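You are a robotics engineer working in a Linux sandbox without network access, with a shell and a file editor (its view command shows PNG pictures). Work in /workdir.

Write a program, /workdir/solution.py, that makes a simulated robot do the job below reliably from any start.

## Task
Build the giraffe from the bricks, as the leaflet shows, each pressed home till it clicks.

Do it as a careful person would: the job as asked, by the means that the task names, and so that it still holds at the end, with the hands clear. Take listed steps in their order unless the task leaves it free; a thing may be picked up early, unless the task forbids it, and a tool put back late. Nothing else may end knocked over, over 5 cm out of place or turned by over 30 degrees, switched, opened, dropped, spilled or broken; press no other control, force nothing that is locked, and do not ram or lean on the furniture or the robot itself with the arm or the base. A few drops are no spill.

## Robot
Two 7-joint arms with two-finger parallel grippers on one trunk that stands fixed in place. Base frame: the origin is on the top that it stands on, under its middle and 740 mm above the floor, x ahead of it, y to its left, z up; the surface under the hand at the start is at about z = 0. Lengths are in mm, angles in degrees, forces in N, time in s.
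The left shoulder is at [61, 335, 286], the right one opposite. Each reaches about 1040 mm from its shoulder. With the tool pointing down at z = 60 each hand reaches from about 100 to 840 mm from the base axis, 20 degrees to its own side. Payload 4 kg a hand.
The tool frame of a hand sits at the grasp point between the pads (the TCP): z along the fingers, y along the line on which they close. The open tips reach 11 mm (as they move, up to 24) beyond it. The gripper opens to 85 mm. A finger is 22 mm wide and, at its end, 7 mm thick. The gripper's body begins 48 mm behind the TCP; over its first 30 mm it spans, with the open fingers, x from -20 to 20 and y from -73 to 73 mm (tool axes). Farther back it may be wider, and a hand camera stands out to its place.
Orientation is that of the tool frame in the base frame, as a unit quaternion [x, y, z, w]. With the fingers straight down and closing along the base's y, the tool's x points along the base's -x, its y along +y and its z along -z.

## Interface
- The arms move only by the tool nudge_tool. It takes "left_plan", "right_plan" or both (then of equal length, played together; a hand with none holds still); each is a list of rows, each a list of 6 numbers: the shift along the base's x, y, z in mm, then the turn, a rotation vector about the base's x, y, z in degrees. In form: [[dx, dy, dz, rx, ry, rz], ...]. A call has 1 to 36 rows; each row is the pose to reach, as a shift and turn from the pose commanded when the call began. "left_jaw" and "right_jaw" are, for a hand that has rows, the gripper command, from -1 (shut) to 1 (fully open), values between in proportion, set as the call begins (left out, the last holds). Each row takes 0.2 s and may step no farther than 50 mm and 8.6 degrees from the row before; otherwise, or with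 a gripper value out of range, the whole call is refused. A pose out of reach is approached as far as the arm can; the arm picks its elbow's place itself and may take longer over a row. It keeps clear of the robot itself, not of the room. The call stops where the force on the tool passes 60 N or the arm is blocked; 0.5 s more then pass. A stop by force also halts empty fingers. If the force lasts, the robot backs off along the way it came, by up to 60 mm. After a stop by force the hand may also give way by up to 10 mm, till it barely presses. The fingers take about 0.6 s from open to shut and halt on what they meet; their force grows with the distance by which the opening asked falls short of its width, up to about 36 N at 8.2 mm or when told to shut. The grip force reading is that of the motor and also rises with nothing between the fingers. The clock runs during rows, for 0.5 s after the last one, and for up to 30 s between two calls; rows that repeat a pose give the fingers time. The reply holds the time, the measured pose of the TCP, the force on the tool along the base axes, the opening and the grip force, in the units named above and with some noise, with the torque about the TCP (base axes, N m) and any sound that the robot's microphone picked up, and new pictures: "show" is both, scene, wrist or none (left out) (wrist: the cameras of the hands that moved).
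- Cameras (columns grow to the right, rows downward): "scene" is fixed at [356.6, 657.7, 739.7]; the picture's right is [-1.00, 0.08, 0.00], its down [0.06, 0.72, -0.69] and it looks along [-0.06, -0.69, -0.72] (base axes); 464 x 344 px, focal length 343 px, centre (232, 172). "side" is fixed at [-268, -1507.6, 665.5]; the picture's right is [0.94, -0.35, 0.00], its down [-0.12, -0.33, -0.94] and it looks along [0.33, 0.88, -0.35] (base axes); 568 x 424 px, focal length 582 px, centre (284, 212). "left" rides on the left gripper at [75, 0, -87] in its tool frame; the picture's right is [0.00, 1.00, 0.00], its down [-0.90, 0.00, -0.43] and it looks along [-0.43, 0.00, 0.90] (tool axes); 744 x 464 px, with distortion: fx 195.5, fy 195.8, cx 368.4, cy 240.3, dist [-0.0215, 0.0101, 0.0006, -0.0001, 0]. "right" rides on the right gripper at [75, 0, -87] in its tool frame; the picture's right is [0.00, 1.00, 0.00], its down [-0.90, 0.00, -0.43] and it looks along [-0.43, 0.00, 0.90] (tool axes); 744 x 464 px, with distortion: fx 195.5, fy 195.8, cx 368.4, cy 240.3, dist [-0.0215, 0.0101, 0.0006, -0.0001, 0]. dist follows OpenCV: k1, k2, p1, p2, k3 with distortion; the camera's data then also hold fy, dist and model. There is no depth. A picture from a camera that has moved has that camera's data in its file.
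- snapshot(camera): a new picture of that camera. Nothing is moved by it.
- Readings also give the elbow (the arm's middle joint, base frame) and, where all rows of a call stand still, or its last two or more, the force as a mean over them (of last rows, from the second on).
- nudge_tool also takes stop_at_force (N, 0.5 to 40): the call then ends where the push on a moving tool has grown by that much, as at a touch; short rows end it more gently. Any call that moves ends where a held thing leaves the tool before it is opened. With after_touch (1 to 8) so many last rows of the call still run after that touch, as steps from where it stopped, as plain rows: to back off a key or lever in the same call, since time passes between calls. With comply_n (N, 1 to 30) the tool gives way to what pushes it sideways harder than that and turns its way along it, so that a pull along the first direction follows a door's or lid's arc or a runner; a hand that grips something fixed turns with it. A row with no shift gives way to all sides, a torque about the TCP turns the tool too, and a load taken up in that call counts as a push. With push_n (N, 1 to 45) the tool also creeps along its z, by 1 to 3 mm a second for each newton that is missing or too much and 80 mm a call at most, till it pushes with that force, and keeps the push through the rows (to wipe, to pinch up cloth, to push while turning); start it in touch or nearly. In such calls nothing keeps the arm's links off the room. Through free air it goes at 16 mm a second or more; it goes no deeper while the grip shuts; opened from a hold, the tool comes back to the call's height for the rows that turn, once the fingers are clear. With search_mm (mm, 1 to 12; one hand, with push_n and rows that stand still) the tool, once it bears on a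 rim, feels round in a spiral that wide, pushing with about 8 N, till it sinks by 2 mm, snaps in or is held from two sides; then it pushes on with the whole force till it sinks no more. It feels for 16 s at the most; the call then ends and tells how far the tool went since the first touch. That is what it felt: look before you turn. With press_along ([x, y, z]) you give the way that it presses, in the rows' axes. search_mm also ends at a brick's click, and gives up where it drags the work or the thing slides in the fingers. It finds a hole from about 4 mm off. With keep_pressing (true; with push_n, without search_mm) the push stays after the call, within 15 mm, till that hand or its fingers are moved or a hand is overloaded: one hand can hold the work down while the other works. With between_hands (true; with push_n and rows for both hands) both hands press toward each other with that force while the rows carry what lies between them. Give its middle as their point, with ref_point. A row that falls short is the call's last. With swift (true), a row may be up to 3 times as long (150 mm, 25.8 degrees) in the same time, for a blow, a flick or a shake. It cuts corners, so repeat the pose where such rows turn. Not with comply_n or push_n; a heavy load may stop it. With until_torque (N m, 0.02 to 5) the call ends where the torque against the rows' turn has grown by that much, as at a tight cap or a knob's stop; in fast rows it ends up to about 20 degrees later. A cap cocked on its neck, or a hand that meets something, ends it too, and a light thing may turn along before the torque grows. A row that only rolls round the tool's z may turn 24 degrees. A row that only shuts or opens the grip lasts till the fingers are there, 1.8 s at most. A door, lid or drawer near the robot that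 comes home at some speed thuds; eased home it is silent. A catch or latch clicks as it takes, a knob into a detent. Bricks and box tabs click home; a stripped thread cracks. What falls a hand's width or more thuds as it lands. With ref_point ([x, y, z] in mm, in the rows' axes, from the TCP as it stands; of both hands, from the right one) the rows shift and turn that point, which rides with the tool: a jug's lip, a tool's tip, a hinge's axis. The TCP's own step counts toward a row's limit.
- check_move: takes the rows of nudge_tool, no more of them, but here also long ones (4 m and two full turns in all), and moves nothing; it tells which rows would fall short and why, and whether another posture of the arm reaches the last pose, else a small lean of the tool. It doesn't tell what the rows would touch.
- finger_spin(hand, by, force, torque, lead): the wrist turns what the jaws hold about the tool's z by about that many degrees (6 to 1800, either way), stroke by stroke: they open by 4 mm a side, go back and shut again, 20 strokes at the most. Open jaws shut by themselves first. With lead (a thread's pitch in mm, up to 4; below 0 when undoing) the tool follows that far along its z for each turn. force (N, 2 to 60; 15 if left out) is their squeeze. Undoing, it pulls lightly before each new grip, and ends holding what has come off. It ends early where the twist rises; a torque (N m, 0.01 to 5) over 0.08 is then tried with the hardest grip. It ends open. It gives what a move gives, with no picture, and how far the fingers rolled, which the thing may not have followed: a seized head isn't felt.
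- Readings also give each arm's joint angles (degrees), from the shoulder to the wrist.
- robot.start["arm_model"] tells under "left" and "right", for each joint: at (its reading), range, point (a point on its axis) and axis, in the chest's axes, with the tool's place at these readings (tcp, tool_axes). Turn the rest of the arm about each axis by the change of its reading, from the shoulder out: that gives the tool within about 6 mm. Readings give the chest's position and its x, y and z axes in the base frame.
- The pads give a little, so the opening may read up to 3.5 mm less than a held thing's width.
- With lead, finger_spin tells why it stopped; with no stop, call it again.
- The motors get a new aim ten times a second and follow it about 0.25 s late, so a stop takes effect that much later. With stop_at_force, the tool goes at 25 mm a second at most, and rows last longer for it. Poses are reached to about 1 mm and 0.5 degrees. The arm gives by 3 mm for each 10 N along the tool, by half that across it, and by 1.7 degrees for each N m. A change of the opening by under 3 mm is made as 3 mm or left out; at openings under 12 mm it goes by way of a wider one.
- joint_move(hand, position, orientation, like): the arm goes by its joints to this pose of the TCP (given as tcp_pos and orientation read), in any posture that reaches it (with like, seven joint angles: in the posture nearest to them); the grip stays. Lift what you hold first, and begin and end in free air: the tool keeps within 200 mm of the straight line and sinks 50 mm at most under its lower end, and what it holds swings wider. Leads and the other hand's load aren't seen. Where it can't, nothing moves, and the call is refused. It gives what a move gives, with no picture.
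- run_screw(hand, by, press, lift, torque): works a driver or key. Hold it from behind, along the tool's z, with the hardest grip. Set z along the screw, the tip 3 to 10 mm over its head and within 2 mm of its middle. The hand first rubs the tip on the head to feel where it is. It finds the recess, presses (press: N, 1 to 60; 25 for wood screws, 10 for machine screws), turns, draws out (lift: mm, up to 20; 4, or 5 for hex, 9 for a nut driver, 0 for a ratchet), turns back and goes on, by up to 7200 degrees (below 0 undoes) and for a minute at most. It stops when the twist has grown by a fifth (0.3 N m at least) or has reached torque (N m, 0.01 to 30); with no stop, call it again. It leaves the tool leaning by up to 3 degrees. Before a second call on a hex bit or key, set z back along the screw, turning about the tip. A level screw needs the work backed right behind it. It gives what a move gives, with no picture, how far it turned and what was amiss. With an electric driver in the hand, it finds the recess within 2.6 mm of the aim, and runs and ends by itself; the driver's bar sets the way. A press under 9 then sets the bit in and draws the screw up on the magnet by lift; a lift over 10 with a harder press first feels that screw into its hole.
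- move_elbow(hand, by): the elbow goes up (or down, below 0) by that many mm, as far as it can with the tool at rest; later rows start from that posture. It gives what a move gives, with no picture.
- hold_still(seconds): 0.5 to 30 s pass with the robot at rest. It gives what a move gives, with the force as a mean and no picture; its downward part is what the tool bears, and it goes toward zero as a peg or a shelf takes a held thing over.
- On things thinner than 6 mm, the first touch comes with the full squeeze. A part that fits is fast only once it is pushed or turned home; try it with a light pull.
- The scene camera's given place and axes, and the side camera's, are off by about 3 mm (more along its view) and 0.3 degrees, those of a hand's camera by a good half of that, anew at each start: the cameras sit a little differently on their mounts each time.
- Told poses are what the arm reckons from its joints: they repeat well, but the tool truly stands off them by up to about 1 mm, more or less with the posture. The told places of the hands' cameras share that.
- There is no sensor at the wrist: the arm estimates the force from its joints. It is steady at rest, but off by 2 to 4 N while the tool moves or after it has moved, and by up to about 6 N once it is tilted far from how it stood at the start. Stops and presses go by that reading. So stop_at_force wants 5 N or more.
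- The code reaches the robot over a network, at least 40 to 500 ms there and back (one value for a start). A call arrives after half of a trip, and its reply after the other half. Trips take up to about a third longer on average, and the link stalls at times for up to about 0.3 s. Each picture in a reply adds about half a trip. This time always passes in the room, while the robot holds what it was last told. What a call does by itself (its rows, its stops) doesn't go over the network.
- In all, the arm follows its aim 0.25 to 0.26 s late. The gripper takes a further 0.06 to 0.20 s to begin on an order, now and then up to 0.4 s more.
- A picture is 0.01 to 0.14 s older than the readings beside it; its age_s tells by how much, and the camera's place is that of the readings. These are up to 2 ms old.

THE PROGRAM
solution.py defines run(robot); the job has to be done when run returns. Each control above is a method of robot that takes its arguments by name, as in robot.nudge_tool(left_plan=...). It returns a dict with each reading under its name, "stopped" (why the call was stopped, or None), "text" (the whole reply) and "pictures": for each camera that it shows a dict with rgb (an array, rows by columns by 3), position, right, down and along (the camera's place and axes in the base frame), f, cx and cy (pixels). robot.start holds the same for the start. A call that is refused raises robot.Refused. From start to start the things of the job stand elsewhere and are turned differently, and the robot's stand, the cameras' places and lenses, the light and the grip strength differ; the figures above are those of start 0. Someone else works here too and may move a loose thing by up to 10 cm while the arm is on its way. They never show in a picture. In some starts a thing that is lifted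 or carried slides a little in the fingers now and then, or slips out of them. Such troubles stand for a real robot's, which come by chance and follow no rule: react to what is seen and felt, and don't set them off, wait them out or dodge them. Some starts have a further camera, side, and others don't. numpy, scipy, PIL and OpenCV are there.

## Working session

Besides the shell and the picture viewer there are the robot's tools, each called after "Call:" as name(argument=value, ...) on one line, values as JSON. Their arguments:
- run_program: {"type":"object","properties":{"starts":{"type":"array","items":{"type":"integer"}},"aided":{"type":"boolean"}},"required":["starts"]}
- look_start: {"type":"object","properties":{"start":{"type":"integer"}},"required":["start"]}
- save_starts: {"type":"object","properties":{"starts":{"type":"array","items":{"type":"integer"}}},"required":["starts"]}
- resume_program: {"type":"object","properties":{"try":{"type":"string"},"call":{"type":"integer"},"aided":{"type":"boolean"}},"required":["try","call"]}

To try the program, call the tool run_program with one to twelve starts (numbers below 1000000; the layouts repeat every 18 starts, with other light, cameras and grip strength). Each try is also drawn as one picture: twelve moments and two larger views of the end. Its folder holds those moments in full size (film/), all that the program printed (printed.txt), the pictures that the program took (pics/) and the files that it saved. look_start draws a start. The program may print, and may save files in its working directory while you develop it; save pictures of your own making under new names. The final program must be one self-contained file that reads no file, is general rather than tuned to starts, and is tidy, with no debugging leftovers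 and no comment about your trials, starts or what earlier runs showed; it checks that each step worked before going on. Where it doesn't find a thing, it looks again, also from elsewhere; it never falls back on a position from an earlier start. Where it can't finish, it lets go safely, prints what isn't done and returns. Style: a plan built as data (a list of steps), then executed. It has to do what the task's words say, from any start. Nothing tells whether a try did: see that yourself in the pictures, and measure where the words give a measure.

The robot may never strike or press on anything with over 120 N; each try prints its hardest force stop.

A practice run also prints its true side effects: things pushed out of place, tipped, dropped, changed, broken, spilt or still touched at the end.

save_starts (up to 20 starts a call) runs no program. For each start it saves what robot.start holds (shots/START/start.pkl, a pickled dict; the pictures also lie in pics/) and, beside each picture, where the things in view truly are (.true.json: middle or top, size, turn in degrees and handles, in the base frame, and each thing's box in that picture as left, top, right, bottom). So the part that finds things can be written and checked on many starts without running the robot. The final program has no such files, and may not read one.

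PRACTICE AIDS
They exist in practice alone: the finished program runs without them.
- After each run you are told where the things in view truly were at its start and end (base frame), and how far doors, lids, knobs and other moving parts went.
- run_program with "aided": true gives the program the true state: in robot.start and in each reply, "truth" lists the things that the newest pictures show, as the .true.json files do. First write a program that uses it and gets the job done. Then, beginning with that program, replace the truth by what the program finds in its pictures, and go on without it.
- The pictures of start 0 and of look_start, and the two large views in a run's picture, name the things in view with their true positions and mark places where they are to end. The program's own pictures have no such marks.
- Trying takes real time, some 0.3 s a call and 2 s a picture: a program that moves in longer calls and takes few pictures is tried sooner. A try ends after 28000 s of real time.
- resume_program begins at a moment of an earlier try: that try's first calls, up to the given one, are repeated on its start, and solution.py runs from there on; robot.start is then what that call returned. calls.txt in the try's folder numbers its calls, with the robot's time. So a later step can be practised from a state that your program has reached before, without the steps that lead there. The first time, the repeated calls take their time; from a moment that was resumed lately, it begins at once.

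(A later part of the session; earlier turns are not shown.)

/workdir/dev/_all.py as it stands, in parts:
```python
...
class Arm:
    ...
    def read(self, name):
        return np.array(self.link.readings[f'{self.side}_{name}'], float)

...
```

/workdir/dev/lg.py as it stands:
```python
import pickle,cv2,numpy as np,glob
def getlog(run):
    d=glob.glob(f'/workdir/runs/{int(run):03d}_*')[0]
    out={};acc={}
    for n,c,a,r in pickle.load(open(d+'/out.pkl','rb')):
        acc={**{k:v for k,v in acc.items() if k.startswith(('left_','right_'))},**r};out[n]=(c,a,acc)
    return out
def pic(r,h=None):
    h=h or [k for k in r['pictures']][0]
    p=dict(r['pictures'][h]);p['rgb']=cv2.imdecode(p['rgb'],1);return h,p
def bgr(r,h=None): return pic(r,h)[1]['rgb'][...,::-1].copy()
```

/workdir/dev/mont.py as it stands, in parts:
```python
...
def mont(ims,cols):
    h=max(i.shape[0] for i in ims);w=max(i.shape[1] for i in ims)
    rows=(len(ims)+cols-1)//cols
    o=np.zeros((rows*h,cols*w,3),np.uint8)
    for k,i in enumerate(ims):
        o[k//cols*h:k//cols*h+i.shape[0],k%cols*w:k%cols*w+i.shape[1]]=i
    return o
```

```bash
cd /workdir; grep -v "^\[" runs/009_start0/printed.txt | cut -c1-200; grep "cpu" runs/009_start0/printed.txt; echo; grep -v "  press\| miss \| load \| see " runs/009_start1/printed.txt | cut -c1-170 | head -120
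```

```text
The giraffe is built.
                                                                                                                                                                                                        
[450 800] cpu 77.61

[0 0] plate [225.1    5.2   -0.87] [ 0.58  0.37 81.79] 86.40 0.37 [0.37 0.34 0.35 0.25 0.21 0.25 0.32]
[0 0] look_at [ 100. -140.   12.] 300 left
[4 15] plate [223.34   1.65  -1.27] [-0.26 -0.58 81.84] 85.43 0.29 [0.29 0.26 0.26 0.25]
[4 15] look_at [100. 220.  12.] 300 left
[6 22] plate [221.67  10.98   2.44] [-0.29 -0.68 81.82] 59.21 0.24 [0.24 0.2  0.2  0.22 0.11 0.08 0.16 0.08]
[6 22] look_at [180. 500.  12.] 300 left
[8 30] look_at [ 100. -500.   12.] 300 right
[13 42] look_at [620. 300.  12.] 300 left
[17 52] look_at [ 660. -500.   12.] 300 right
[21 61] look_at [ -20. -340.   12.] 300 right
[25 71] plate [224.17   4.23  -3.63] [ 0.13 -0.29 81.79] 100.83 0.47 [0.47]
[25 71] look_at [-20. 340.  12.] 300 left
[32 88] plate [224.35   0.55  -4.86] [-0.37 -0.01 81.33] 100.70 0.31 [0.31 0.28 0.28 0.28]
[32 88] look_at [620. 620.  12.] 300 left
[37 103] transfer leaflet step 2, brown 2x2 brick right [286.92 396.61   0.  ] tool z [ 0.06  0.13 -0.99] to None [-0.14  0.02 -0.99]
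[49 136] plate [220.24   7.44  -1.5 ] [-0.18  0.45 81.66] 83.31 0.67 [0.67 0.56 0.52 0.58 0.48]
[49 136] home [-4.93  3.66 39.35] [-0.07  0.06 -0.52] tips [ 8.93 11.99] -0.16
[52 140] plate [221.     8.27  -1.41] [ 0.13 -0.19 81.75] 81.29 0.76 [0.76]
[52 140] home [ 0.18  0.88 13.27] [ 0.01 -0.05 -0.03] tips [ 7.41 10.47] -0.16
[56 148] !! nudge_tool None click
[60 153] plate [221.2    8.37  -0.16] [ 0.12 -0.19 81.7 ] 96.48 0.68 [0.68]
[60 153] placed [-0.09  0.01  0.07] 0.71
[60 153] look_at [265.46 208.19  11.75] 200 right
[62 157] plate [221.19   7.72  -1.5 ] [-0.02 -0.09 81.68] 96.04 0.59 [0.59]
[62 157] look_at [367.8   56.54  11.75] 200 right
[64 165] plate [222.     8.94   1.  ] [ 0.07 -0.08 81.77] 75.87 0.73 [0.73]
[64 165] transfer leaflet step 2, brown 2x2 brick right [366.39  60.12   0.  ] tool z [ 0. -0. -1.] to None [ 0. -0. -1.]
[67 170] plate [221.75   8.56  -0.22] [ 0.05 -0.09 81.76] 80.40 0.78 [0.78]
[73 180] plate [220.73   8.23   0.28] [ 0.1   0.1  81.85] 87.99 0.67 [0.67]
[73 180] home [-1.93 -2.84 60.22] [ 0.22  0.13 -0.34] tips [7.63 7.63] -0.13
[76 183] plate [220.65   8.24   0.51] [-0.01 -0.06 81.73] 78.03 0.76 [0.76]
[76 183] home [-0.09  0.   11.33] [0.33 0.14 0.14] tips [7.31 7.31] -0.15
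[80 191] !! nudge_tool None click
[84 196] plate [220.56   9.22  -0.32] [ 0.06 -0.04 81.56] 99.92 0.64 [0.64]
[84 196] placed [-0.05  0.12  0.43] 0.65
[84 196] transfer leaflet step 2, lime 2x2 brick right [369.93 282.52   0.  ] tool z [ 0. -0. -1.] to None [ 0. -0. -1.]
[93 214] plate [220.71   8.99  -0.32] [ 0.03 -0.15 81.58] 81.47 0.66 [0.66]
[93 214] home [-1.04 -2.33 59.95] [-0.12  0.11 -0.3 ] tips [7.58 7.58] -0.15
[96 218] plate [220.52   8.84   0.11] [-0.11 -0.11 81.57] 70.91 0.75 [0.75]
[96 218] home [ 0.26 -0.06 11.19] [ 0.   -0.    0.17] tips [7.26 7.26] -0.13
[103 229] plate [220.32   9.07  -0.04] [-0.05 -0.15 81.61] 70.56 0.76 [0.76]
[103 229] home [ 0.02 -0.72  4.69] [ 0.   -0.    0.24] tips [7.28 7.28] -0.15
[105 231] plate [220.3    9.15   0.12] [-0.   -0.16 81.64] 70.81 0.77 [0.77]
[105 231] home [-0.05 -0.65  8.32] [ 0.   -0.    0.21] tips [7.21 7.21] -0.14
[113 243] !! nudge_tool None click
[117 247] plate [220.5    9.67  -0.01] [ 0.01  0.01 81.6 ] 95.68 0.65 [0.65]
[117 247] placed [0.08 0.42 1.27] 0.73
[117 247] transfer leaflet step 3, yellow 2x2 brick right [498.71 138.8    0.  ] tool z [ 0. -0. -1.] to None [ 0. -0. -1.]
[126 267] plate [220.72   9.59   0.45] [-0.13 -0.26 81.63] 77.68 0.64 [0.64]
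[126 267] home [-0.65 -1.94 41.4 ] [ 0.24 -0.1   0.11] tips [7.25 7.25] -0.14
[129 270] plate [220.61   9.9    0.1 ] [-0.15 -0.22 81.63] 70.34 0.69 [0.69]
[129 270] home [ 0.18  0.07 11.48] [ 0.25 -0.21  0.11] tips [7.13 7.13] -0.17
[137 282] !! nudge_tool None click
[141 287] plate [220.43   9.63  -0.12] [-0.05 -0.17 81.51] 91.64 0.64 [0.64]
[141 287] placed [-0.03  0.09  0.39] 0.75
[141 287] transfer leaflet step 3, yellow 2x2 brick right [384.19 -29.43   0.  ] tool z [ 0.  0. -1.] to None [ 0. -0. -1.]
[144 293] plate [219.55   9.37   0.04] [ 0.02 -0.14 81.47] 58.47 0.83 [0.83]
[144 293] transfer leaflet step 3, yellow 2x2 brick left [  96.83 -135.75    0.  ] tool z [-0.  0. -1.] to None [ 0.  0. -1.]
[156 320] plate [221.91   9.59  -0.89] [-0.65 -0.57 81.58] 72.84 0.52 [0.52]
[156 320] home [-1.43  1.88 61.97] [-0.3  -0.35 -0.18] tips [5.78 5.78] 0.06
[159 323] plate [222.05   9.35   0.51] [-0.41 -0.43 81.49] 70.04 0.59 [0.59]
[159 323] home [ 0.01  0.61 10.97] [-0.09  0.07 -0.09] tips [5.79 5.79] 0.08
[164 332] !! nudge_tool None click
[168 337] plate [222.3    9.27  -0.67] [-0.51 -0.32 81.41] 85.86 0.50 [0.5]
[168 337] placed [-0.82 -0.26  2.93] 0.62
[183 362] plate [222.43   9.07  -0.21] [-0.5  -0.27 81.3 ] 88.17 0.45 [0.45 0.42 0.42 0.42]
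[183 362] placed [-0.79 -0.21  2.83] 0.64
leaflet step 3, yellow 2x2 brick: the brick did not go home
[183 362] look_at [222.43   9.07  10.  ] 340 None
[183 362] look_at [ 140. -140.   12.] 330 left
[185 366] plate [224.    10.27  -1.73] [-0.11 -0.12 81.24] 72.21 0.27 [0.27 0.24 0.24 0.24]
[185 366] look_at [220. 140.  12.] 330 left
[187 371] plate [222.54   8.49  -0.69] [-1.03 -0.4  81.4 ] 82.24 0.43 [0.43 0.41 0.29 0.4 ]
[187 371] transfer leaflet step 3, yellow 2x2 brick left [436.6  328.39   0.  ] tool z [-0.  0. -1.] to None [ 0.  0. -1.]
[196 389] plate [222.64   9.3    1.8 ] [-0.42 -0.58 81.32] 71.69 0.47 [0.47 0.39 0.29 0.44]
[196 389] home [-1.47 -0.43 61.22] [0.24 0.1  0.17] tips [6.73 6.73] 0.04
[198 393] !! nudge_tool None click
[199 393] plate [222.5    8.85  -0.38] [-0.45 -0.35 81.25] 70.73 0.58 [0.58]
[199 393] home [-0.02  0.05 19.36] [0.24 0.1  0.24] tips [6.19 6.19] 0.04
[209 410] plate [222.97   8.9    0.2 ] [-0.34 -0.33 81.39] 68.99 0.59 [0.59]
[209 410] home [-1.76 -0.18  2.64] [0.08 3.51 0.2 ] tips [ 1.04 -0.21] 0.00
leaflet step 3, yellow 2x2 brick: the brick has slid too far in the fingers
[213 418] !! nudge_tool None pop
[214 419] !! nudge_tool stopped in row 3 (left hand): the force on the tool changed by as much as was asked; the commanded pose now lies on the row's line, as far along a
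[217 422] look_at [222.97   8.9   10.  ] 340 None
[217 422] look_at [380. 140.  12.] 330 left
[219 428] plate [379.24 140.37  -2.13] [  0.44  -0.21 134.94] 98.51 0.25 [0.25 0.24 0.25 0.18 0.08 0.14 0.09]
[219 428] look_at [260. 460.  12.] 330 left
[221 434] look_at [ 380. -260.   12.] 330 left
[224 440] look_at [620. 460.  12.] 330 left
[226 445] look_at [100. 220.  12.] 330 left
[229 454] plate [381.07 135.93  -0.98] [  0.07  -0.03 134.75] 86.42 0.33 [0.33 0.33 0.3  0.2  0.1  0.17 0.08]
[229 454] transfer leaflet step 3, yellow 2x2 brick right [396.65 127.96  29.9 ] tool z [ 0. -0. -1.] to None [ 0. -0. -1.]
[235 471] plate [380.63 142.04  -0.27] [ -0.31   0.13 134.53] 86.75 0.55 [0.55 0.33 0.23 0.33 0.25]
[235 471] transfer leaflet step 3, yellow 2x2 brick right [93.08 68.32  0.  ] tool z [-0.2  -0.19 -0.96] to None [-0.2  -0.19 -0.96]
[244 496] plate [382.42 139.1   -0.68] [ -0.29  -0.01 134.66] 82.64 0.57 [0.57]
[244 496] home [-0.03 -1.55 59.76] [ 0.15 -0.08 -0.27] tips [13.25  7.18] 0.10
[246 500] !! nudge_tool None click
[247 500] plate [382.84 139.4    0.16] [ -0.29   0.06 134.7 ] 75.73 0.62 [0.62]
[247 500] home [-0.75 -2.15 41.67] [ 0.32 -1.34 -0.52] tips [ 1.79 -3.61] 0.12
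leaflet step 3, yellow 2x2 brick: the brick has slid too far in the fingers
[255 514] look_at [382.84 139.4   10.  ] 340 None
[255 514] look_at [260.  20.  12.] 330 right
[257 518] plate [382.72 138.39   0.73] [ -0.37   0.17 134.34] 81.21 0.53 [0.53]
[257 518] transfer leaflet step 3, yellow 2x2 brick right [387.62 142.5   29.9 ] tool z [-0. -0. -1.] to None [-0. -0. -1.]
[260 524] plate [382.25 137.83  -0.51] [ -0.37  -0.06 134.47] 85.02 0.50 [0.5]
[260 524] transfer leaflet step 3, yellow 2x2 brick right [387.73 -31.76   0.  ] tool z [-0. -0. -1.] to None [-0. -0. -1.]
[263 532] plate [381.88 136.94   0.34] [ -0.05  -0.11 134.44] 74.22 0.59 [0.59]
[263 532] transfer leaflet step 3, yellow 2x2 brick right [260.99  22.29   0.  ] tool z [-0. -0. -1.] to None [-0. -0. -1.]
[272 548] plate [382.34 137.81  -0.08] [ -0.19  -0.09 134.39] 86.34 0.55 [0.55]
[272 548] home [ 0.39  2.09 60.31] [-0.11  0.04  0.17] tips [6.34 6.34] 0.11
[274 552] !! nudge_tool None pop
[275 552] plate [383.14 138.89  -0.03] [ -0.3    0.15 134.47] 80.62 0.62 [0.62]
[275 552] home [-0.63 -1.39 41.58] [-0.08 -1.59 -0.01] tips [2.66 3.61] 0.12
[276 554] !! nudge_tool None click
leaflet step 3, yellow 2x2 brick: the right hand fell short
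[277 555] !! nudge_tool None pop
leaflet step 3, yellow 2x2 brick: the right hand fell short
[280 562] !! nudge_tool None click
[281 563] !! nudge_tool stopped in row 3 (right hand): the force on the tool changed by as much as was asked; the commanded pose now lies on the row's line, as far along 
```

View /workdir/runs/009_start0/film.png

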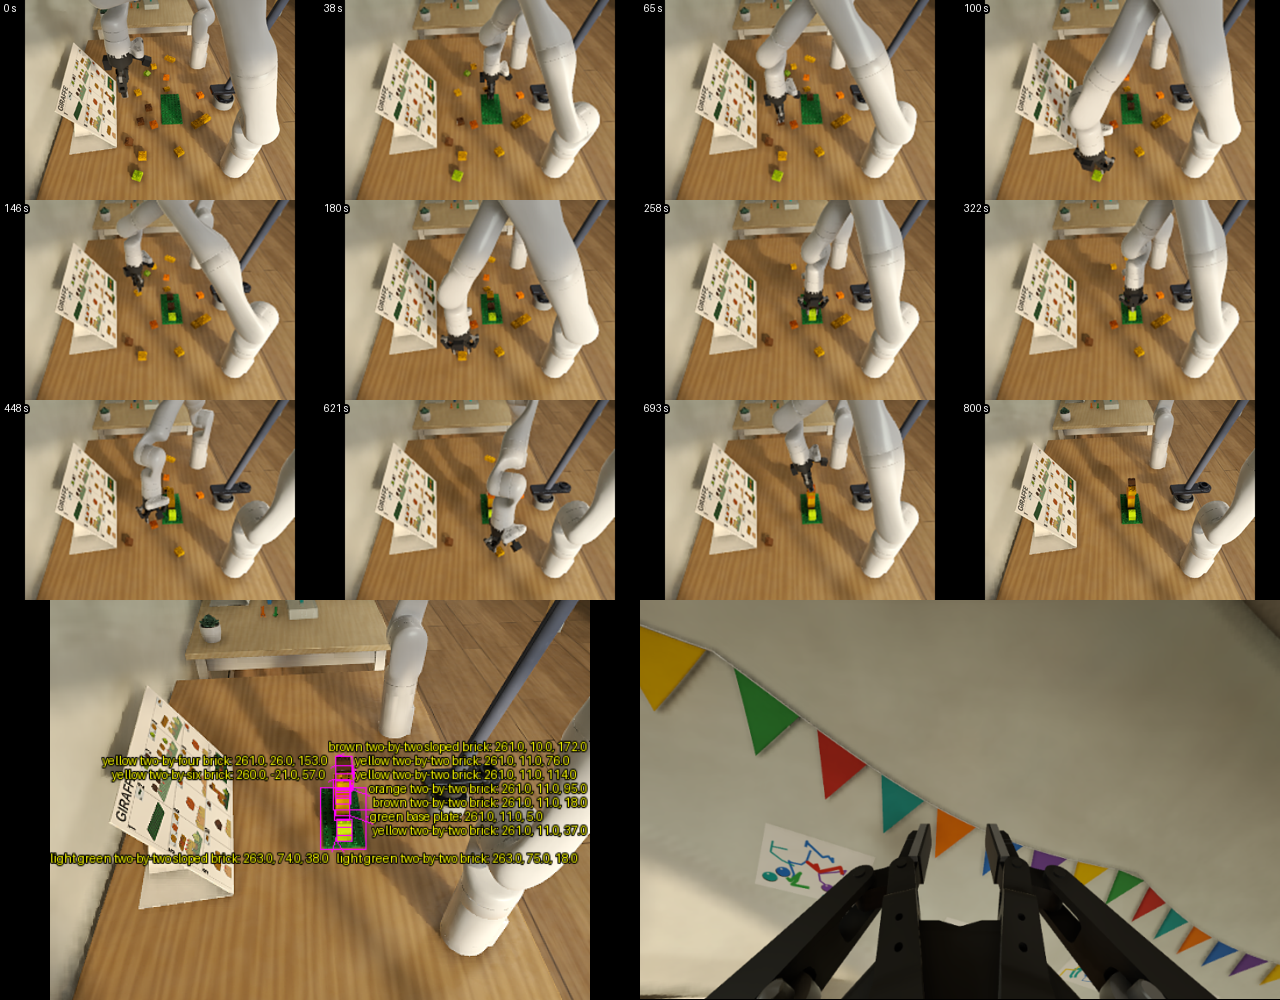

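```bash
cd /workdir; sed -n '/^\[0 0\]/,/^\[49 /p' runs/009_start1/printed.txt | grep " see " | cut -c1-130;  sed -n '/^\[156 /,/^\[199 /p' runs/009_start1/printed.txt | cut -c1-150; cd dev; python - <<'E'
from lg import *;from mont import mont
import lg
L=getlog2=None
import pickle,glob
s=open('lg.py').read().replace("def getlog(run):","def getlog(run,st=''):").replace("_*')[0]","_start{st}*')[0]").replace("{st}*'","{st}'+('*' if st=='' else '')+''")
open('lg.py','w').write(s)
E
python - <<'E'
from lg import *;from mont import mont
L=getlog(9,1)
cv2.imwrite('../view/a.png',mont([bgr(L[n][2]) for n in (4,159,168,141)],2))
E
```

```text
[0 0] see yellow 2x6 brick [242.48 286.99   0.  ] 130.06 [-0.  0.  1.] 0.44 436.16
[0 0] see yellow sloped brick [ 388.71 -157.3     0.  ] 1.89 [0. 0. 1.] 0.57 471.89
[0 0] see yellow 2x2 brick [436.57 327.84   0.  ] 39.24 [0. 0. 1.] 0.29 435.46
[0 0] see yellow 2x4 brick [461.49 -54.58   0.  ] 63.75 [ 0. -0.  1.] 0.24 431.87
[0 0] see yellow 2x2 brick [499.08 135.15   0.  ] 61.57 [0. 0. 1.] 0.39 401.47
[0 0] see orange 2x2 brick [ 327.14 -220.27    0.  ] 18.47 [-0. -0.  1.] 0.44 513.33
[0 0] see orange 2x2 brick [388.24 -30.4    0.  ] 15.82 [0. 0. 1.] 0.44 412.34
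[0 0] see brown sloped brick [265.46 208.19   0.  ] 109.68 [0. 0. 1.] 0.52 399.29
[0 0] see brown sloped brick [288.63 394.94   0.  ] -116.81 [-0.  0.  1.] 0.46 470.44
[0 0] see brown sloped brick [367.8   56.54   0.  ] 137.59 [0. 0. 1.] 0.52 385.95
[0 0] see lime 2x2 brick [371.25 278.42   0.  ] 74.34 [ 0. -0.  1.] 0.30 409.14
[0 0] see orange 2x2 brick [ 323.39 -216.8     0.  ] 21.69 [-0. -0.  1.] 0.49 382.63
[0 0] see lime sloped brick [ 238.99 -318.62    0.  ] -58.42 [ 0. -0.  1.] 0.72 405.70
[4 15] see yellow 2x2 brick [  96.83 -135.75    0.  ] 7.85 [-0. -0.  1.] 0.45 304.80
[4 15] see yellow sloped brick [100.83  55.52   0.  ] -94.46 [ 0. -0.  1.] 0.41 382.37
[4 15] see orange 2x2 brick [ 30.14 238.7    0.  ] 49.98 [-0.  0.  1.] 0.32 498.02
[6 22] see orange 2x2 brick [ 30.25 235.75   0.  ] 51.09 [0. 0. 1.] 0.55 301.10
[8 30] see brown 2x2 brick [286.92 396.61   0.  ] 66.27 [ 0. -0.  1.] 0.45 323.76
[17 52] see yellow 2x4 brick [681.14 580.5    0.  ] 131.10 [-0.  0.  1.] 0.13 469.69
[37 103] see yellow 2x6 brick [673.46 579.16   0.  ] 61.78 [0. 0. 1.] 0.11 301.86
[43 120] see yellow 2x2 brick [436.6  328.39   0.  ] 41.52 [ 0. -0.  1.] 0.69 240.65
[43 120] see brown 2x2 brick [288.41 395.17   0.  ] 66.19 [-0.  0.  1.] 0.64 179.52
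[156 320] plate [221.91   9.59  -0.89] [-0.65 -0.57 81.58] 72.84 0.52 [0.52]
[156 320] load [ 1.03 -0.26 29.22] 0.63 free [-0.4   0.06  0.23] [-0.05  0.7  -0.06] 0.63 0.99
[156 320] home [-1.43  1.88 61.97] [-0.3  -0.35 -0.18] tips [5.78 5.78] 0.06
[159 323] plate [222.05   9.35   0.51] [-0.41 -0.43 81.49] 70.04 0.59 [0.59]
[159 323] load [ 1.23 -0.55 29.23] 0.63 free [-0.   -0.04  0.25] [-0.11 -0.58 -0.17] 0.63 1.01
[159 323] home [ 0.01  0.61 10.97] [-0.09  0.07 -0.09] tips [5.79 5.79] 0.08
[160 325] miss [ 0.54  0.06 -0.  ]
[161 326] miss [ 0.24  0.16 -0.  ]
[162 329]   press -0.50 3.07 [-0.72  0.43  7.95] 0
[163 330]   press -3.00 1.07 [-2.07  1.6   9.25] 0
[164 332] !! nudge_tool None click
[164 332]   press -5.50 0.57 [-2.4   1.66 13.02] 1
[168 337] plate [222.3    9.27  -0.67] [-0.51 -0.32 81.41] 85.86 0.50 [0.5]
[168 337] placed [-0.82 -0.26  2.93] 0.62
[171 344]   press -0.50 -0.28 [ 0.61 -0.75  1.03] 0
[172 345]   press -3.00 -0.38 [0.08 0.47 5.55] 0
[173 347]   press -5.50 -0.38 [-0.75  1.97 12.78] 0
[174 349]   press -8.00 -0.48 [-1.21  3.08 17.65] 0
[175 351]   press -10.50 -0.48 [-1.91  4.66 25.02] 0
[176 352]   press -13.00 -0.58 [-3.48  4.41 29.53] 0
[177 354]   press -15.50 -0.58 [-2.67  5.32 36.45] 0
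[178 356]   press -18.00 -0.58 [-3.16  6.4  41.29] 0
[179 357]   press -19.79 -0.68 [-2.29  6.91 45.59] 0
[183 362] plate [222.43   9.07  -0.21] [-0.5  -0.27 81.3 ] 88.17 0.45 [0.45 0.42 0.42 0.42]
[183 362] placed [-0.79 -0.21  2.83] 0.64
leaflet step 3, yellow 2x2 brick: the brick did not go home
[183 362] look_at [222.43   9.07  10.  ] 340 None
[183 362] look_at [ 140. -140.   12.] 330 left
[185 366] plate [224.    10.27  -1.73] [-0.11 -0.12 81.24] 72.21 0.27 [0.27 0.24 0.24 0.24]
[185 366] see yellow sloped brick [220.55   5.83  29.9 ] 173.36 [0. 0. 1.] 0.43 375.14
[185 366] look_at [220. 140.  12.] 330 left
[187 371] plate [222.54   8.49  -0.69] [-1.03 -0.4  81.4 ] 82.24 0.43 [0.43 0.41 0.29 0.4 ]
[187 371] transfer leaflet step 3, yellow 2x2 brick left [436.6  328.39   0.  ] tool z [-0.  0. -1.] to None [ 0.  0. -1.]
[190 378] see yellow 2x2 brick [431.92 330.61   0.  ] 41.82 [-0. -0.  1.] 0.54 180.34
[196 389] plate [222.64   9.3    1.8 ] [-0.42 -0.58 81.32] 71.69 0.47 [0.47 0.39 0.29 0.44]
[196 389] load [ 0.58 -0.26 30.18] 0.62 free [-0.66 -0.12  0.26] [-0.07  1.17  0.04] 0.62 0.99
[196 389] home [-1.47 -0.43 61.22] [0.24 0.1  0.17] tips [6.73 6.73] 0.04
[198 393] !! nudge_tool None click
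[199 393] plate [222.5    8.85  -0.38] [-0.45 -0.35 81.25] 70.73 0.58 [0.58]
```

View /workdir/view/a.png

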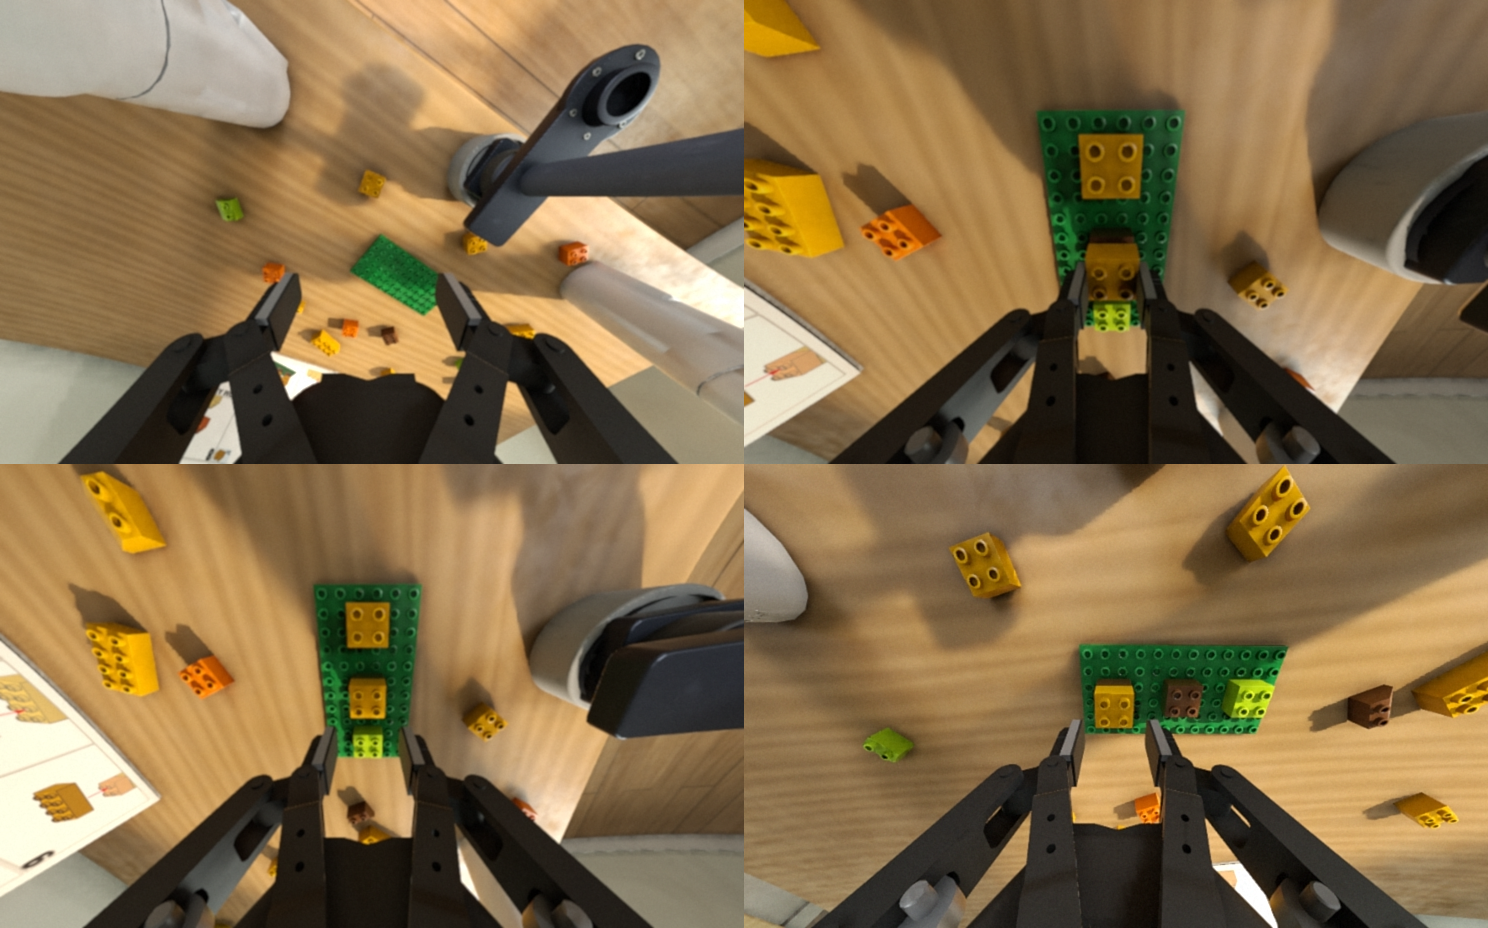

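```bash
cd /workdir; sed -n '/^\[110 /,$p' runs/009_start0/printed.txt | grep -v " see \| plate \| load " | cut -c1-125 | sed 's/leaflet step//; s/tool z//' | head -150
```

```text
[110 195] miss [ 0.39 -0.54 -0.  ]
[111 196] miss [-0.71 -0.24 -0.  ]
[112 197] miss [ 0.39  0.86 -0.  ]
[113 198] miss [ 0.49 -0.54  0.  ]
[115 202]   press -0.50 2.23 [0.1  1.09 7.14] 0
[116 204]   press -3.00 0.63 [-0.16  0.03  9.99] 0
[117 205] !! nudge_tool None click
[117 205]   press -5.50 -0.97 [-1.02  1.46 11.29] 1
[121 210] placed [-0.11 -0.12 -0.18] 0.74
[121 210] transfer  3, lime sloped brick left [ 363.19 -263.67    0.  ]  [-0.  0. -1.] to None [ 0.  0. -1.
[124 221] transfer  3, lime sloped brick left [ 378.1  -319.62    0.  ]  [-0.  0. -1.] to None [ 0.  0. -1.
[133 241] home [ 1.34  2.14 60.63] [-0.08  0.08  0.28] tips [7.29 7.29] 0.01
[136 245] home [ 0.03  0.38 11.56] [-0.08  0.08  0.29] tips [6.8 6.8] 0.03
[137 248] miss [ 0.53 -0.09 -0.  ]
[138 249] miss [-0.47  0.01 -0.  ]
[139 250] miss [-0.67 -0.09 -0.  ]
[140 251] miss [ 0.53 -0.09 -0.  ]
[142 255]   press -0.50 3.86 [-1.44  0.8  11.52] 0
[143 256]   press -3.00 3.76 [-2.72 -0.23 18.58] 0
[144 258]   press -5.44 3.66 [-3.09  1.95 23.81] 0
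[146 260] home [-0.99 -0.29  4.38] [-0.08  0.08  0.25] tips [6.75 6.75] 0.03
[148 262] home [-1.07 -0.11  8.26] [-0.08  0.08  0.27] tips [6.77 6.77] 0.03
[149 264] miss [ 0.08 -0.17 -0.  ]
[150 267]   press -0.50 3.46 [-2.86  2.42 12.16] 0
[151 269]   press -3.00 3.46 [-2.05  1.59 16.54] 0
[152 270]   press -5.50 3.36 [-3.03  2.91 24.33] 0
[154 272] home [-0.34 -0.43  3.49] [-0.08  0.08  0.28] tips [6.75 6.75] 0.03
[156 275] home [-0.17 -0.21  8.05] [-0.08  0.08  0.28] tips [6.97 6.97] 0.03
[157 277] miss [ 0.24 -0.07 -0.  ]
[158 280]   press -0.50 3.25 [ 1.17  1.3  10.69] 0
[159 282]   press -3.00 3.25 [-0.57  0.3  15.74] 0
[160 284]   press -5.50 3.25 [-1.71  2.4  23.85] 0
[162 285] home [-0.75  0.    4.71] [-0.08  0.08  0.3 ] tips [6.64 6.64] 0.04
[164 287] home [-0.65  0.17  8.  ] [-0.08  0.08  0.29] tips [6.81 6.81] 0.04
[165 290] miss [ 0.24  0.44 -0.  ]
[166 291] miss [ 0.04 -0.36 -0.  ]
[167 292] miss [ 0.24 -0.46 -0.  ]
[168 293] miss [ 0.24  0.54 -0.  ]
[170 297]   press -0.50 3.50 [-2.09  1.93 10.73] 0
[171 298]   press -3.00 3.50 [-3.34  1.34 15.6 ] 0
[172 300]   press -5.50 3.50 [-2.29  2.68 23.04] 0
[174 302] home [-2.1  -0.27  4.49] [-0.08  0.08  0.32] tips [6.75 6.75] 0.04
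[178 307] placed [-0.82 -0.01  2.59] 0.79
[181 315]   press -0.50 3.32 [-2.   -1.22 10.14] 0
[182 317]   press -3.00 2.82 [-3.49 -2.19 12.76] 0
[183 318]   press -5.50 -0.08 [-0.29 -0.27 11.39] 0
[184 320]   press -8.00 -0.38 [-1.08  0.99 19.  ] 0
[185 322]   press -10.50 -0.48 [-1.66  1.78 24.11] 0
[186 324]   press -13.00 -0.58 [-2.28  2.63 29.25] 0
[187 326]   press -15.50 -0.68 [-3.22  3.92 36.95] 0
[188 327]   press -18.00 -0.78 [-3.79  4.74 41.87] 0
[189 329]   press -19.57 -1.08 [-2.17  4.39 44.56] 0
[193 333] placed [-0.56  0.03 -0.24] 0.73
[193 333] transfer  4, yellow 2x6 brick right [130.39 112.25   0.  ]  [ 0.  0. -1.] to None [-0. -0. -1.]
[206 364] home [ 0.48  1.91 41.71] [ 0.08  0.08 -0.02] tips [6.73 6.73] 0.01
[209 367] home [-0.97 -0.26 10.71] [-0.    0.16 -0.15] tips [6.86 6.86] 0.03
[210 369] miss [ 0.67 -0.11 -0.  ]
[211 371] miss [-0.33 -0.11 -0.  ]
[212 372] miss [-0.33 -0.11 -0.  ]
[213 373] miss [-0.43 -0.01  0.  ]
[215 376]   press -0.50 3.11 [-1.05  0.87 10.5 ] 0
[216 378]   press -3.00 3.11 [-1.77 -0.02 15.39] 0
[217 380]   press -5.50 2.11 [-2.4  -1.17 18.17] 0
[218 382] !! nudge_tool None click
[218 382]   press -8.00 0.31 [-0.46 -2.24 18.4 ] 1
[219 384]   press -10.50 0.11 [-1.11 -3.39 22.77] 1
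[220 385]   press -11.50 0.01 [-1.54 -3.95 25.34] 1
[224 390] placed [-0.03 -0.02 -0.11] 0.69
[227 398]   press -0.50 -0.78 [-0.54  0.34  0.48] 0
[228 400]   press -3.00 -0.78 [-0.95 -0.32  5.73] 0
[229 401]   press -5.50 -0.88 [-2.   -1.71 13.13] 0
[230 403]   press -8.00 -0.88 [-0.98 -1.19 17.24] 0
[231 405]   press -10.50 -0.88 [-1.96 -2.53 24.27] 0
[232 407]   press -13.00 -0.88 [-2.7  -3.52 29.52] 0
[233 408]   press -15.50 -0.98 [-3.43 -4.48 34.45] 0
[234 410]   press -18.00 -0.98 [-4.72 -4.31 41.3 ] 0
[235 412]   press -19.79 -0.98 [-3.76 -5.76 46.09] 0
[239 420]   press -0.50 -0.18 [1.45 1.04 0.15] 0
[240 422]   press -3.00 -0.98 [-0.62 -0.53  4.8 ] 0
[241 424]   press -5.50 -0.98 [-1.54 -2.21 11.68] 0
[242 426]   press -8.00 -0.98 [-2.17 -3.2  16.16] 0
[243 428]   press -10.50 -0.98 [-2.97 -2.95 21.81] 0
[244 429]   press -13.00 -1.08 [-2.04 -4.29 26.69] 0
[245 431]   press -15.50 -1.08 [-2.9  -4.48 32.86] 0
[246 433]   press -18.00 -1.08 [-3.58 -5.31 37.46] 0
[247 435]   press -20.50 -1.18 [-4.2  -6.37 42.01] 0
[248 436]   press -22.02 -1.18 [-3.13 -5.97 45.87] 0
[252 441] placed [ 0.02 -0.02 -0.1 ] 0.66
[252 441] transfer  5, orange 2x2 brick right [348.25 111.57   0.  ]  [ 0. -0. -1.] to None [-0. -0. -1.]
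[262 458] home [ 0.12 -1.44 41.62] [-0.33  0.16  0.02] tips [6.86 6.86] -0.06
[265 461] home [-0.44  0.08 10.88] [-0.24  0.08 -0.16] tips [6.61 6.61] -0.04
[266 464] miss [ 0.02  0.29 -0.  ]
[267 466]   press -0.50 2.57 [-1.86 -2.43  7.52] 0
[268 468]   press -3.00 0.87 [-1.99 -3.16  8.73] 0
[269 470] !! nudge_tool None click
[269 470]   press -5.50 -0.53 [-1.3  -4.57 10.56] 1
[273 475] placed [ 0.03 -0.03 -0.36] 0.70
[273 475] transfer  5, yellow sloped brick left [ 265.65 -126.19    0.  ]  [-0.  0. -1.] to None [ 0.  0. -
[286 502] home [ 0.74  0.95 57.03] [-0.02 -0.64  0.04] tips [10.55 10.31] -0.05
[289 508] home [0.74 0.51 9.7 ] [0.06 0.15 0.05] tips [11.75 11.52] -0.03
[290 510] miss [-0.54 -0.45 -0.  ]
[291 511] miss [ 0.76  0.65 -0.  ]
[292 512] miss [-0.34 -0.15 -0.  ]
[293 513] miss [-0.54 -0.15 -0.  ]
[295 517]   press -0.50 3.00 [-1.16  2.55  8.23] 0
[296 519]   press -3.00 1.00 [-2.08  1.84  7.31] 0
[297 520] !! nudge_tool None click
[297 520]   press -5.50 0.50 [-2.5   3.54 12.41] 1
[301 525] placed [0.04 0.02 0.17] 0.62
[301 525] transfer  5, yellow 2x2 brick left [ 323.71 -324.83    0.  ]  [-0.  0. -1.] to None [ 0.  0. -1.]
[310 548] home [-1.28  0.94 60.6 ] [-0.08 -0.24 -0.06] tips [7.34 7.34] 0.07
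[313 552] home [ 0.03 -0.03 11.48] [0.08 0.08 0.09] tips [6.67 6.67] 0.07
[314 554] miss [-0.18 -0.17 -0.  ]
[315 557]   press -0.50 2.88 [-0.29  1.04  7.8 ] 0
[316 559]   press -3.00 1.08 [-0.46  1.8   9.73] 0
[317 560] !! nudge_tool None click
[317 560]   press -5.50 0.08 [-0.6   2.46 12.63] 1
[321 565] placed [ 0.02 -0.08  0.49] 0.65
[321 565] transfer  6, orange 2x2 brick left [ 256.81 -215.65    0.  ]  [ 0.  0. -1.] to None [ 0.  0. -1.]
[331 582] home [-0.62  1.17 41.33] [ 0.08 -0.08  0.3 ] tips [7.42 7.42] 0.06
[334 586] home [-0.12 -0.02 11.48] [ 0.08 -0.08  0.3 ] tips [7.27 7.27] 0.06
[335 589] miss [-0.45 -0.44 -0.  ]
[336 590] miss [-0.55 -0.34 -0.  ]
[337 591] miss [ 0.85  0.86 -0.  ]
[338 592] miss [-0.25 -0.14 -0.  ]
[339 595]   press -0.50 2.68 [-1.16  1.45  7.82] 0
[340 597]   press -3.00 1.88 [-1.76  2.41 11.63] 0
[341 598] !! nudge_tool None click
[341 598]   press -5.50 -0.22 [-0.44  2.95 13.24] 1
[345 603] placed [-0.36 -0.03  0.78] 0.65
[345 603] transfer  7, yellow 2x2 brick right [253.3  254.15   0.  ]  [ 0. -0. -1.] to None [-0. -0. -1.]
[357 629] home [ 0.73  1.5  41.14] [-0.01  0.32  0.1 ] tips [7.21 7.21] -0.05
[360 633] home [ 0.    0.12 10.43] [ 0.   -0.16  0.08] tips [7.63 7.63] -0.03
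[361 635] miss [-0.28  0.08 -0.  ]
[362 638]   press -0.50 2.43 [ 0.58 -1.07  5.98] 0
[363 640]   press -3.00 1.93 [ 0.28 -2.3  10.55] 0
[364 642] !! nudge_tool None click
[364 642]   press -5.50 -0.57 [ 0.2   0.2  11.09] 1
[368 646] placed [ 0.19 -0.04  0.07] 0.74
[368 646] transfer  8, orange 2x2 brick left [100.28 -58.45   0.  ]  [-0.13 -0.04 -0.99] to None [-0.14  0.
[374 661] transfer  8, orange 2x2 brick left [ 99.08 -55.9    0.  ]  [-0.26 -0.08 -0.96] to None [-0.28  0.
[384 680] home [-1.07  0.81 40.52] [-0.17  0.01 -0.05] tips [ 7.31 13.38] -0.05
[387 683] home [ 0.34  0.33 10.24] [-0.19  0.13  0.01] tips [ 7.38 13.45] -0.05
[388 686] miss [ 0.73  0.42 -0.  ]
[389 687] miss [ 0.53  0.42 -0.  ]
[390 688] miss [-0.67 -0.68 -0.  ]
[391 689] miss [0.53 0.52 0.  ]
[393 693]   press -0.50 2.25 [0.17 2.8  7.1 ] 0
[394 694]   press -3.00 1.75 [-0.49  3.47 11.32] 0
[395 696] !! nudge_tool None click
```

```bash
cd /workdir; ls runs; grep -l "search" runs/*/calls.txt runs/*/printed.txt dev/*.py 2>/dev/null; for f in $(grep -il "search\|spiral" runs/00[1-7]*/printed.txt); do echo == $f; grep -i -B3 -A6 "search\|spiral" $f | cut -c1-420 | head -40; done
```

```text
002_start0
003_start0
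004_start0
005_start0
006_start0
007_start0
008_start0
009_start0
009_start1
runs/004_start0/printed.txt
dev/_all.py
dev/aided1.py
== runs/004_start0/printed.txt
near t=86.1 p=[257.2, -50.2, 42.8] F=[0.9, -1.0, 1.6] Fm=None w=31.6 []
push t=88.2 p=[257.6, -51.4, 37.9] F=[-2.2, 8.7, 36.9] Fm=[-2.08, 6.53, 27.03] w=31.6 []
   dz [ 0.9 -0.5  1.1]
search t=106.1 p=[257.7, -48.4, 33.8] F=[2.4, 1.3, 8.0] Fm=[0.3, 0.81, 10.97] w=31.6 ['the left tool went since the first touch: [-0.3, 3.1, -3.4]']
   dz [ 1.   2.5 -3. ]
open t=108.1 p=[257.7, -48.3, 33.8] F=[0.1, 0.0, 0.2] Fm=[0.21, 0.01, 0.27] w=42.5 []
up t=109.7 p=[255.2, -47.0, 75.8] F=[0.5, 0.2, -0.6] Fm=None w=42.5 []
   truth [([258.0, -48.0, 19.0], 179.0, 1)] [260.  16.   0.] 88.0
== leaflet step 2, brown 2x2 brick left [410.0, 87.0, 12.0] pitch 0
  swing left 1 26 dt 2.7 err [-0.4  0.  -0.7 -0.3  0.5  0.3 -0.4] None cpu 0.0
--
near t=125.1 p=[260.3, 15.0, 43.2] F=[1.6, 1.1, 0.7] Fm=None w=31.6 []
push t=127.3 p=[260.7, 14.3, 37.9] F=[-3.5, 5.2, 36.8] Fm=[-3.0, 4.74, 28.24] w=31.6 []
   dz [ 0.7 -1.7  1.1]
search t=145.2 p=[263.2, 12.4, 37.9] F=[0.6, 1.9, 7.6] Fm=[0.09, 0.36, 8.86] w=31.6 ['the left tool went since the first touch: [2.5, -1.8, 0.0]']
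   dz [ 3.2 -3.6  1.1]
open t=147.4 p=[263.3, 12.4, 37.8] F=[0.4, 0.0, 0.0] Fm=[0.31, -0.05, 0.22] w=42.5 []
up t=149.0 p=[262.2, 11.8, 79.7] F=[0.7, -0.1, 1.2] Fm=None w=42.5 []
   truth [([264.0, 12.0, 22.0], 88.0, 1)] [261.  16.   0.] 88.0
== leaflet step 2, lime 2x2 brick left [425.0, 339.0, 12.0] pitch 0
  swing left 1 188 dt 10.7 err [ 0.3 -0.   0.2  0.1 -0.1 -0.2 -0.1] None cpu 0.0
--
near t=173.6 p=[263.6, 79.1, 43.7] F=[0.2, 0.2, 1.6] Fm=None w=31.6 []
push t=175.7 p=[263.7, 78.3, 38.1] F=[-2.4, 4.6, 37.1] Fm=[-2.2, 3.65, 28.2] w=31.6 []
   dz [ 0.5 -1.7  1.3]
search t=193.7 p=[266.7, 76.3, 38.0] F=[1.5, 1.6, 8.2] Fm=[0.32, 0.46, 8.67] w=31.6 ['the left tool went since the first touch: [2.7, -1.8, 0.0]']
   dz [ 3.5 -3.7  1.2]
open t=195.7 p=[266.6, 76.3, 37.9] F=[0.1, 0.2, 1.5] Fm=[0.04, 0.26, 1.6] w=42.5 []
up t=197.2 p=[265.3, 76.0, 79.6] F=[-0.3, 0.2, 0.6] Fm=None w=42.5 []
   truth [([267.0, 77.0, 22.0], -92.0, 1)] [263.  15.   0.] 88.0
== leaflet step 3, yellow 2x2 brick left [421.0, -106.0, 12.0] pitch 0
  swing left 1 149 dt 10.1 err [-0.9  0.  -1.5 -0.1  1.2  0.  -0.9] None cpu 0.0
--
near t=255.9 p=[264.7, 14.4, 62.6] F=[0.7, -0.3, 8.5] Fm=None w=31.6 []
push t=258.0 p=[264.3, 15.3, 60.7] F=[-4.3, -6.9, 38.5] Fm=[-3.4, -5.62, 33.18] w=31.6 []
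   dz [0.3 1.3 7.2]
search t=275.9 p=[266.4, 13.0, 60.3] F=[2.7, 3.0, 7.9] Fm=[1.33, 0.01, 9.66] w=31.6 ['the right tool went since the first touch: [2.1, -2.5, 0.0]']
   dz [ 2.4 -1.   6.8]
open t=277.9 p=[266.2, 12.8, 60.2] F=[1.2, 0.3, 1.5] Fm=[1.16, 0.4, 1.42] w=42.5 []
up t=279.5 p=[265.5, 10.5, 101.8] F=[2.6, 0.4, 3.2] Fm=None w=42.5 []
```

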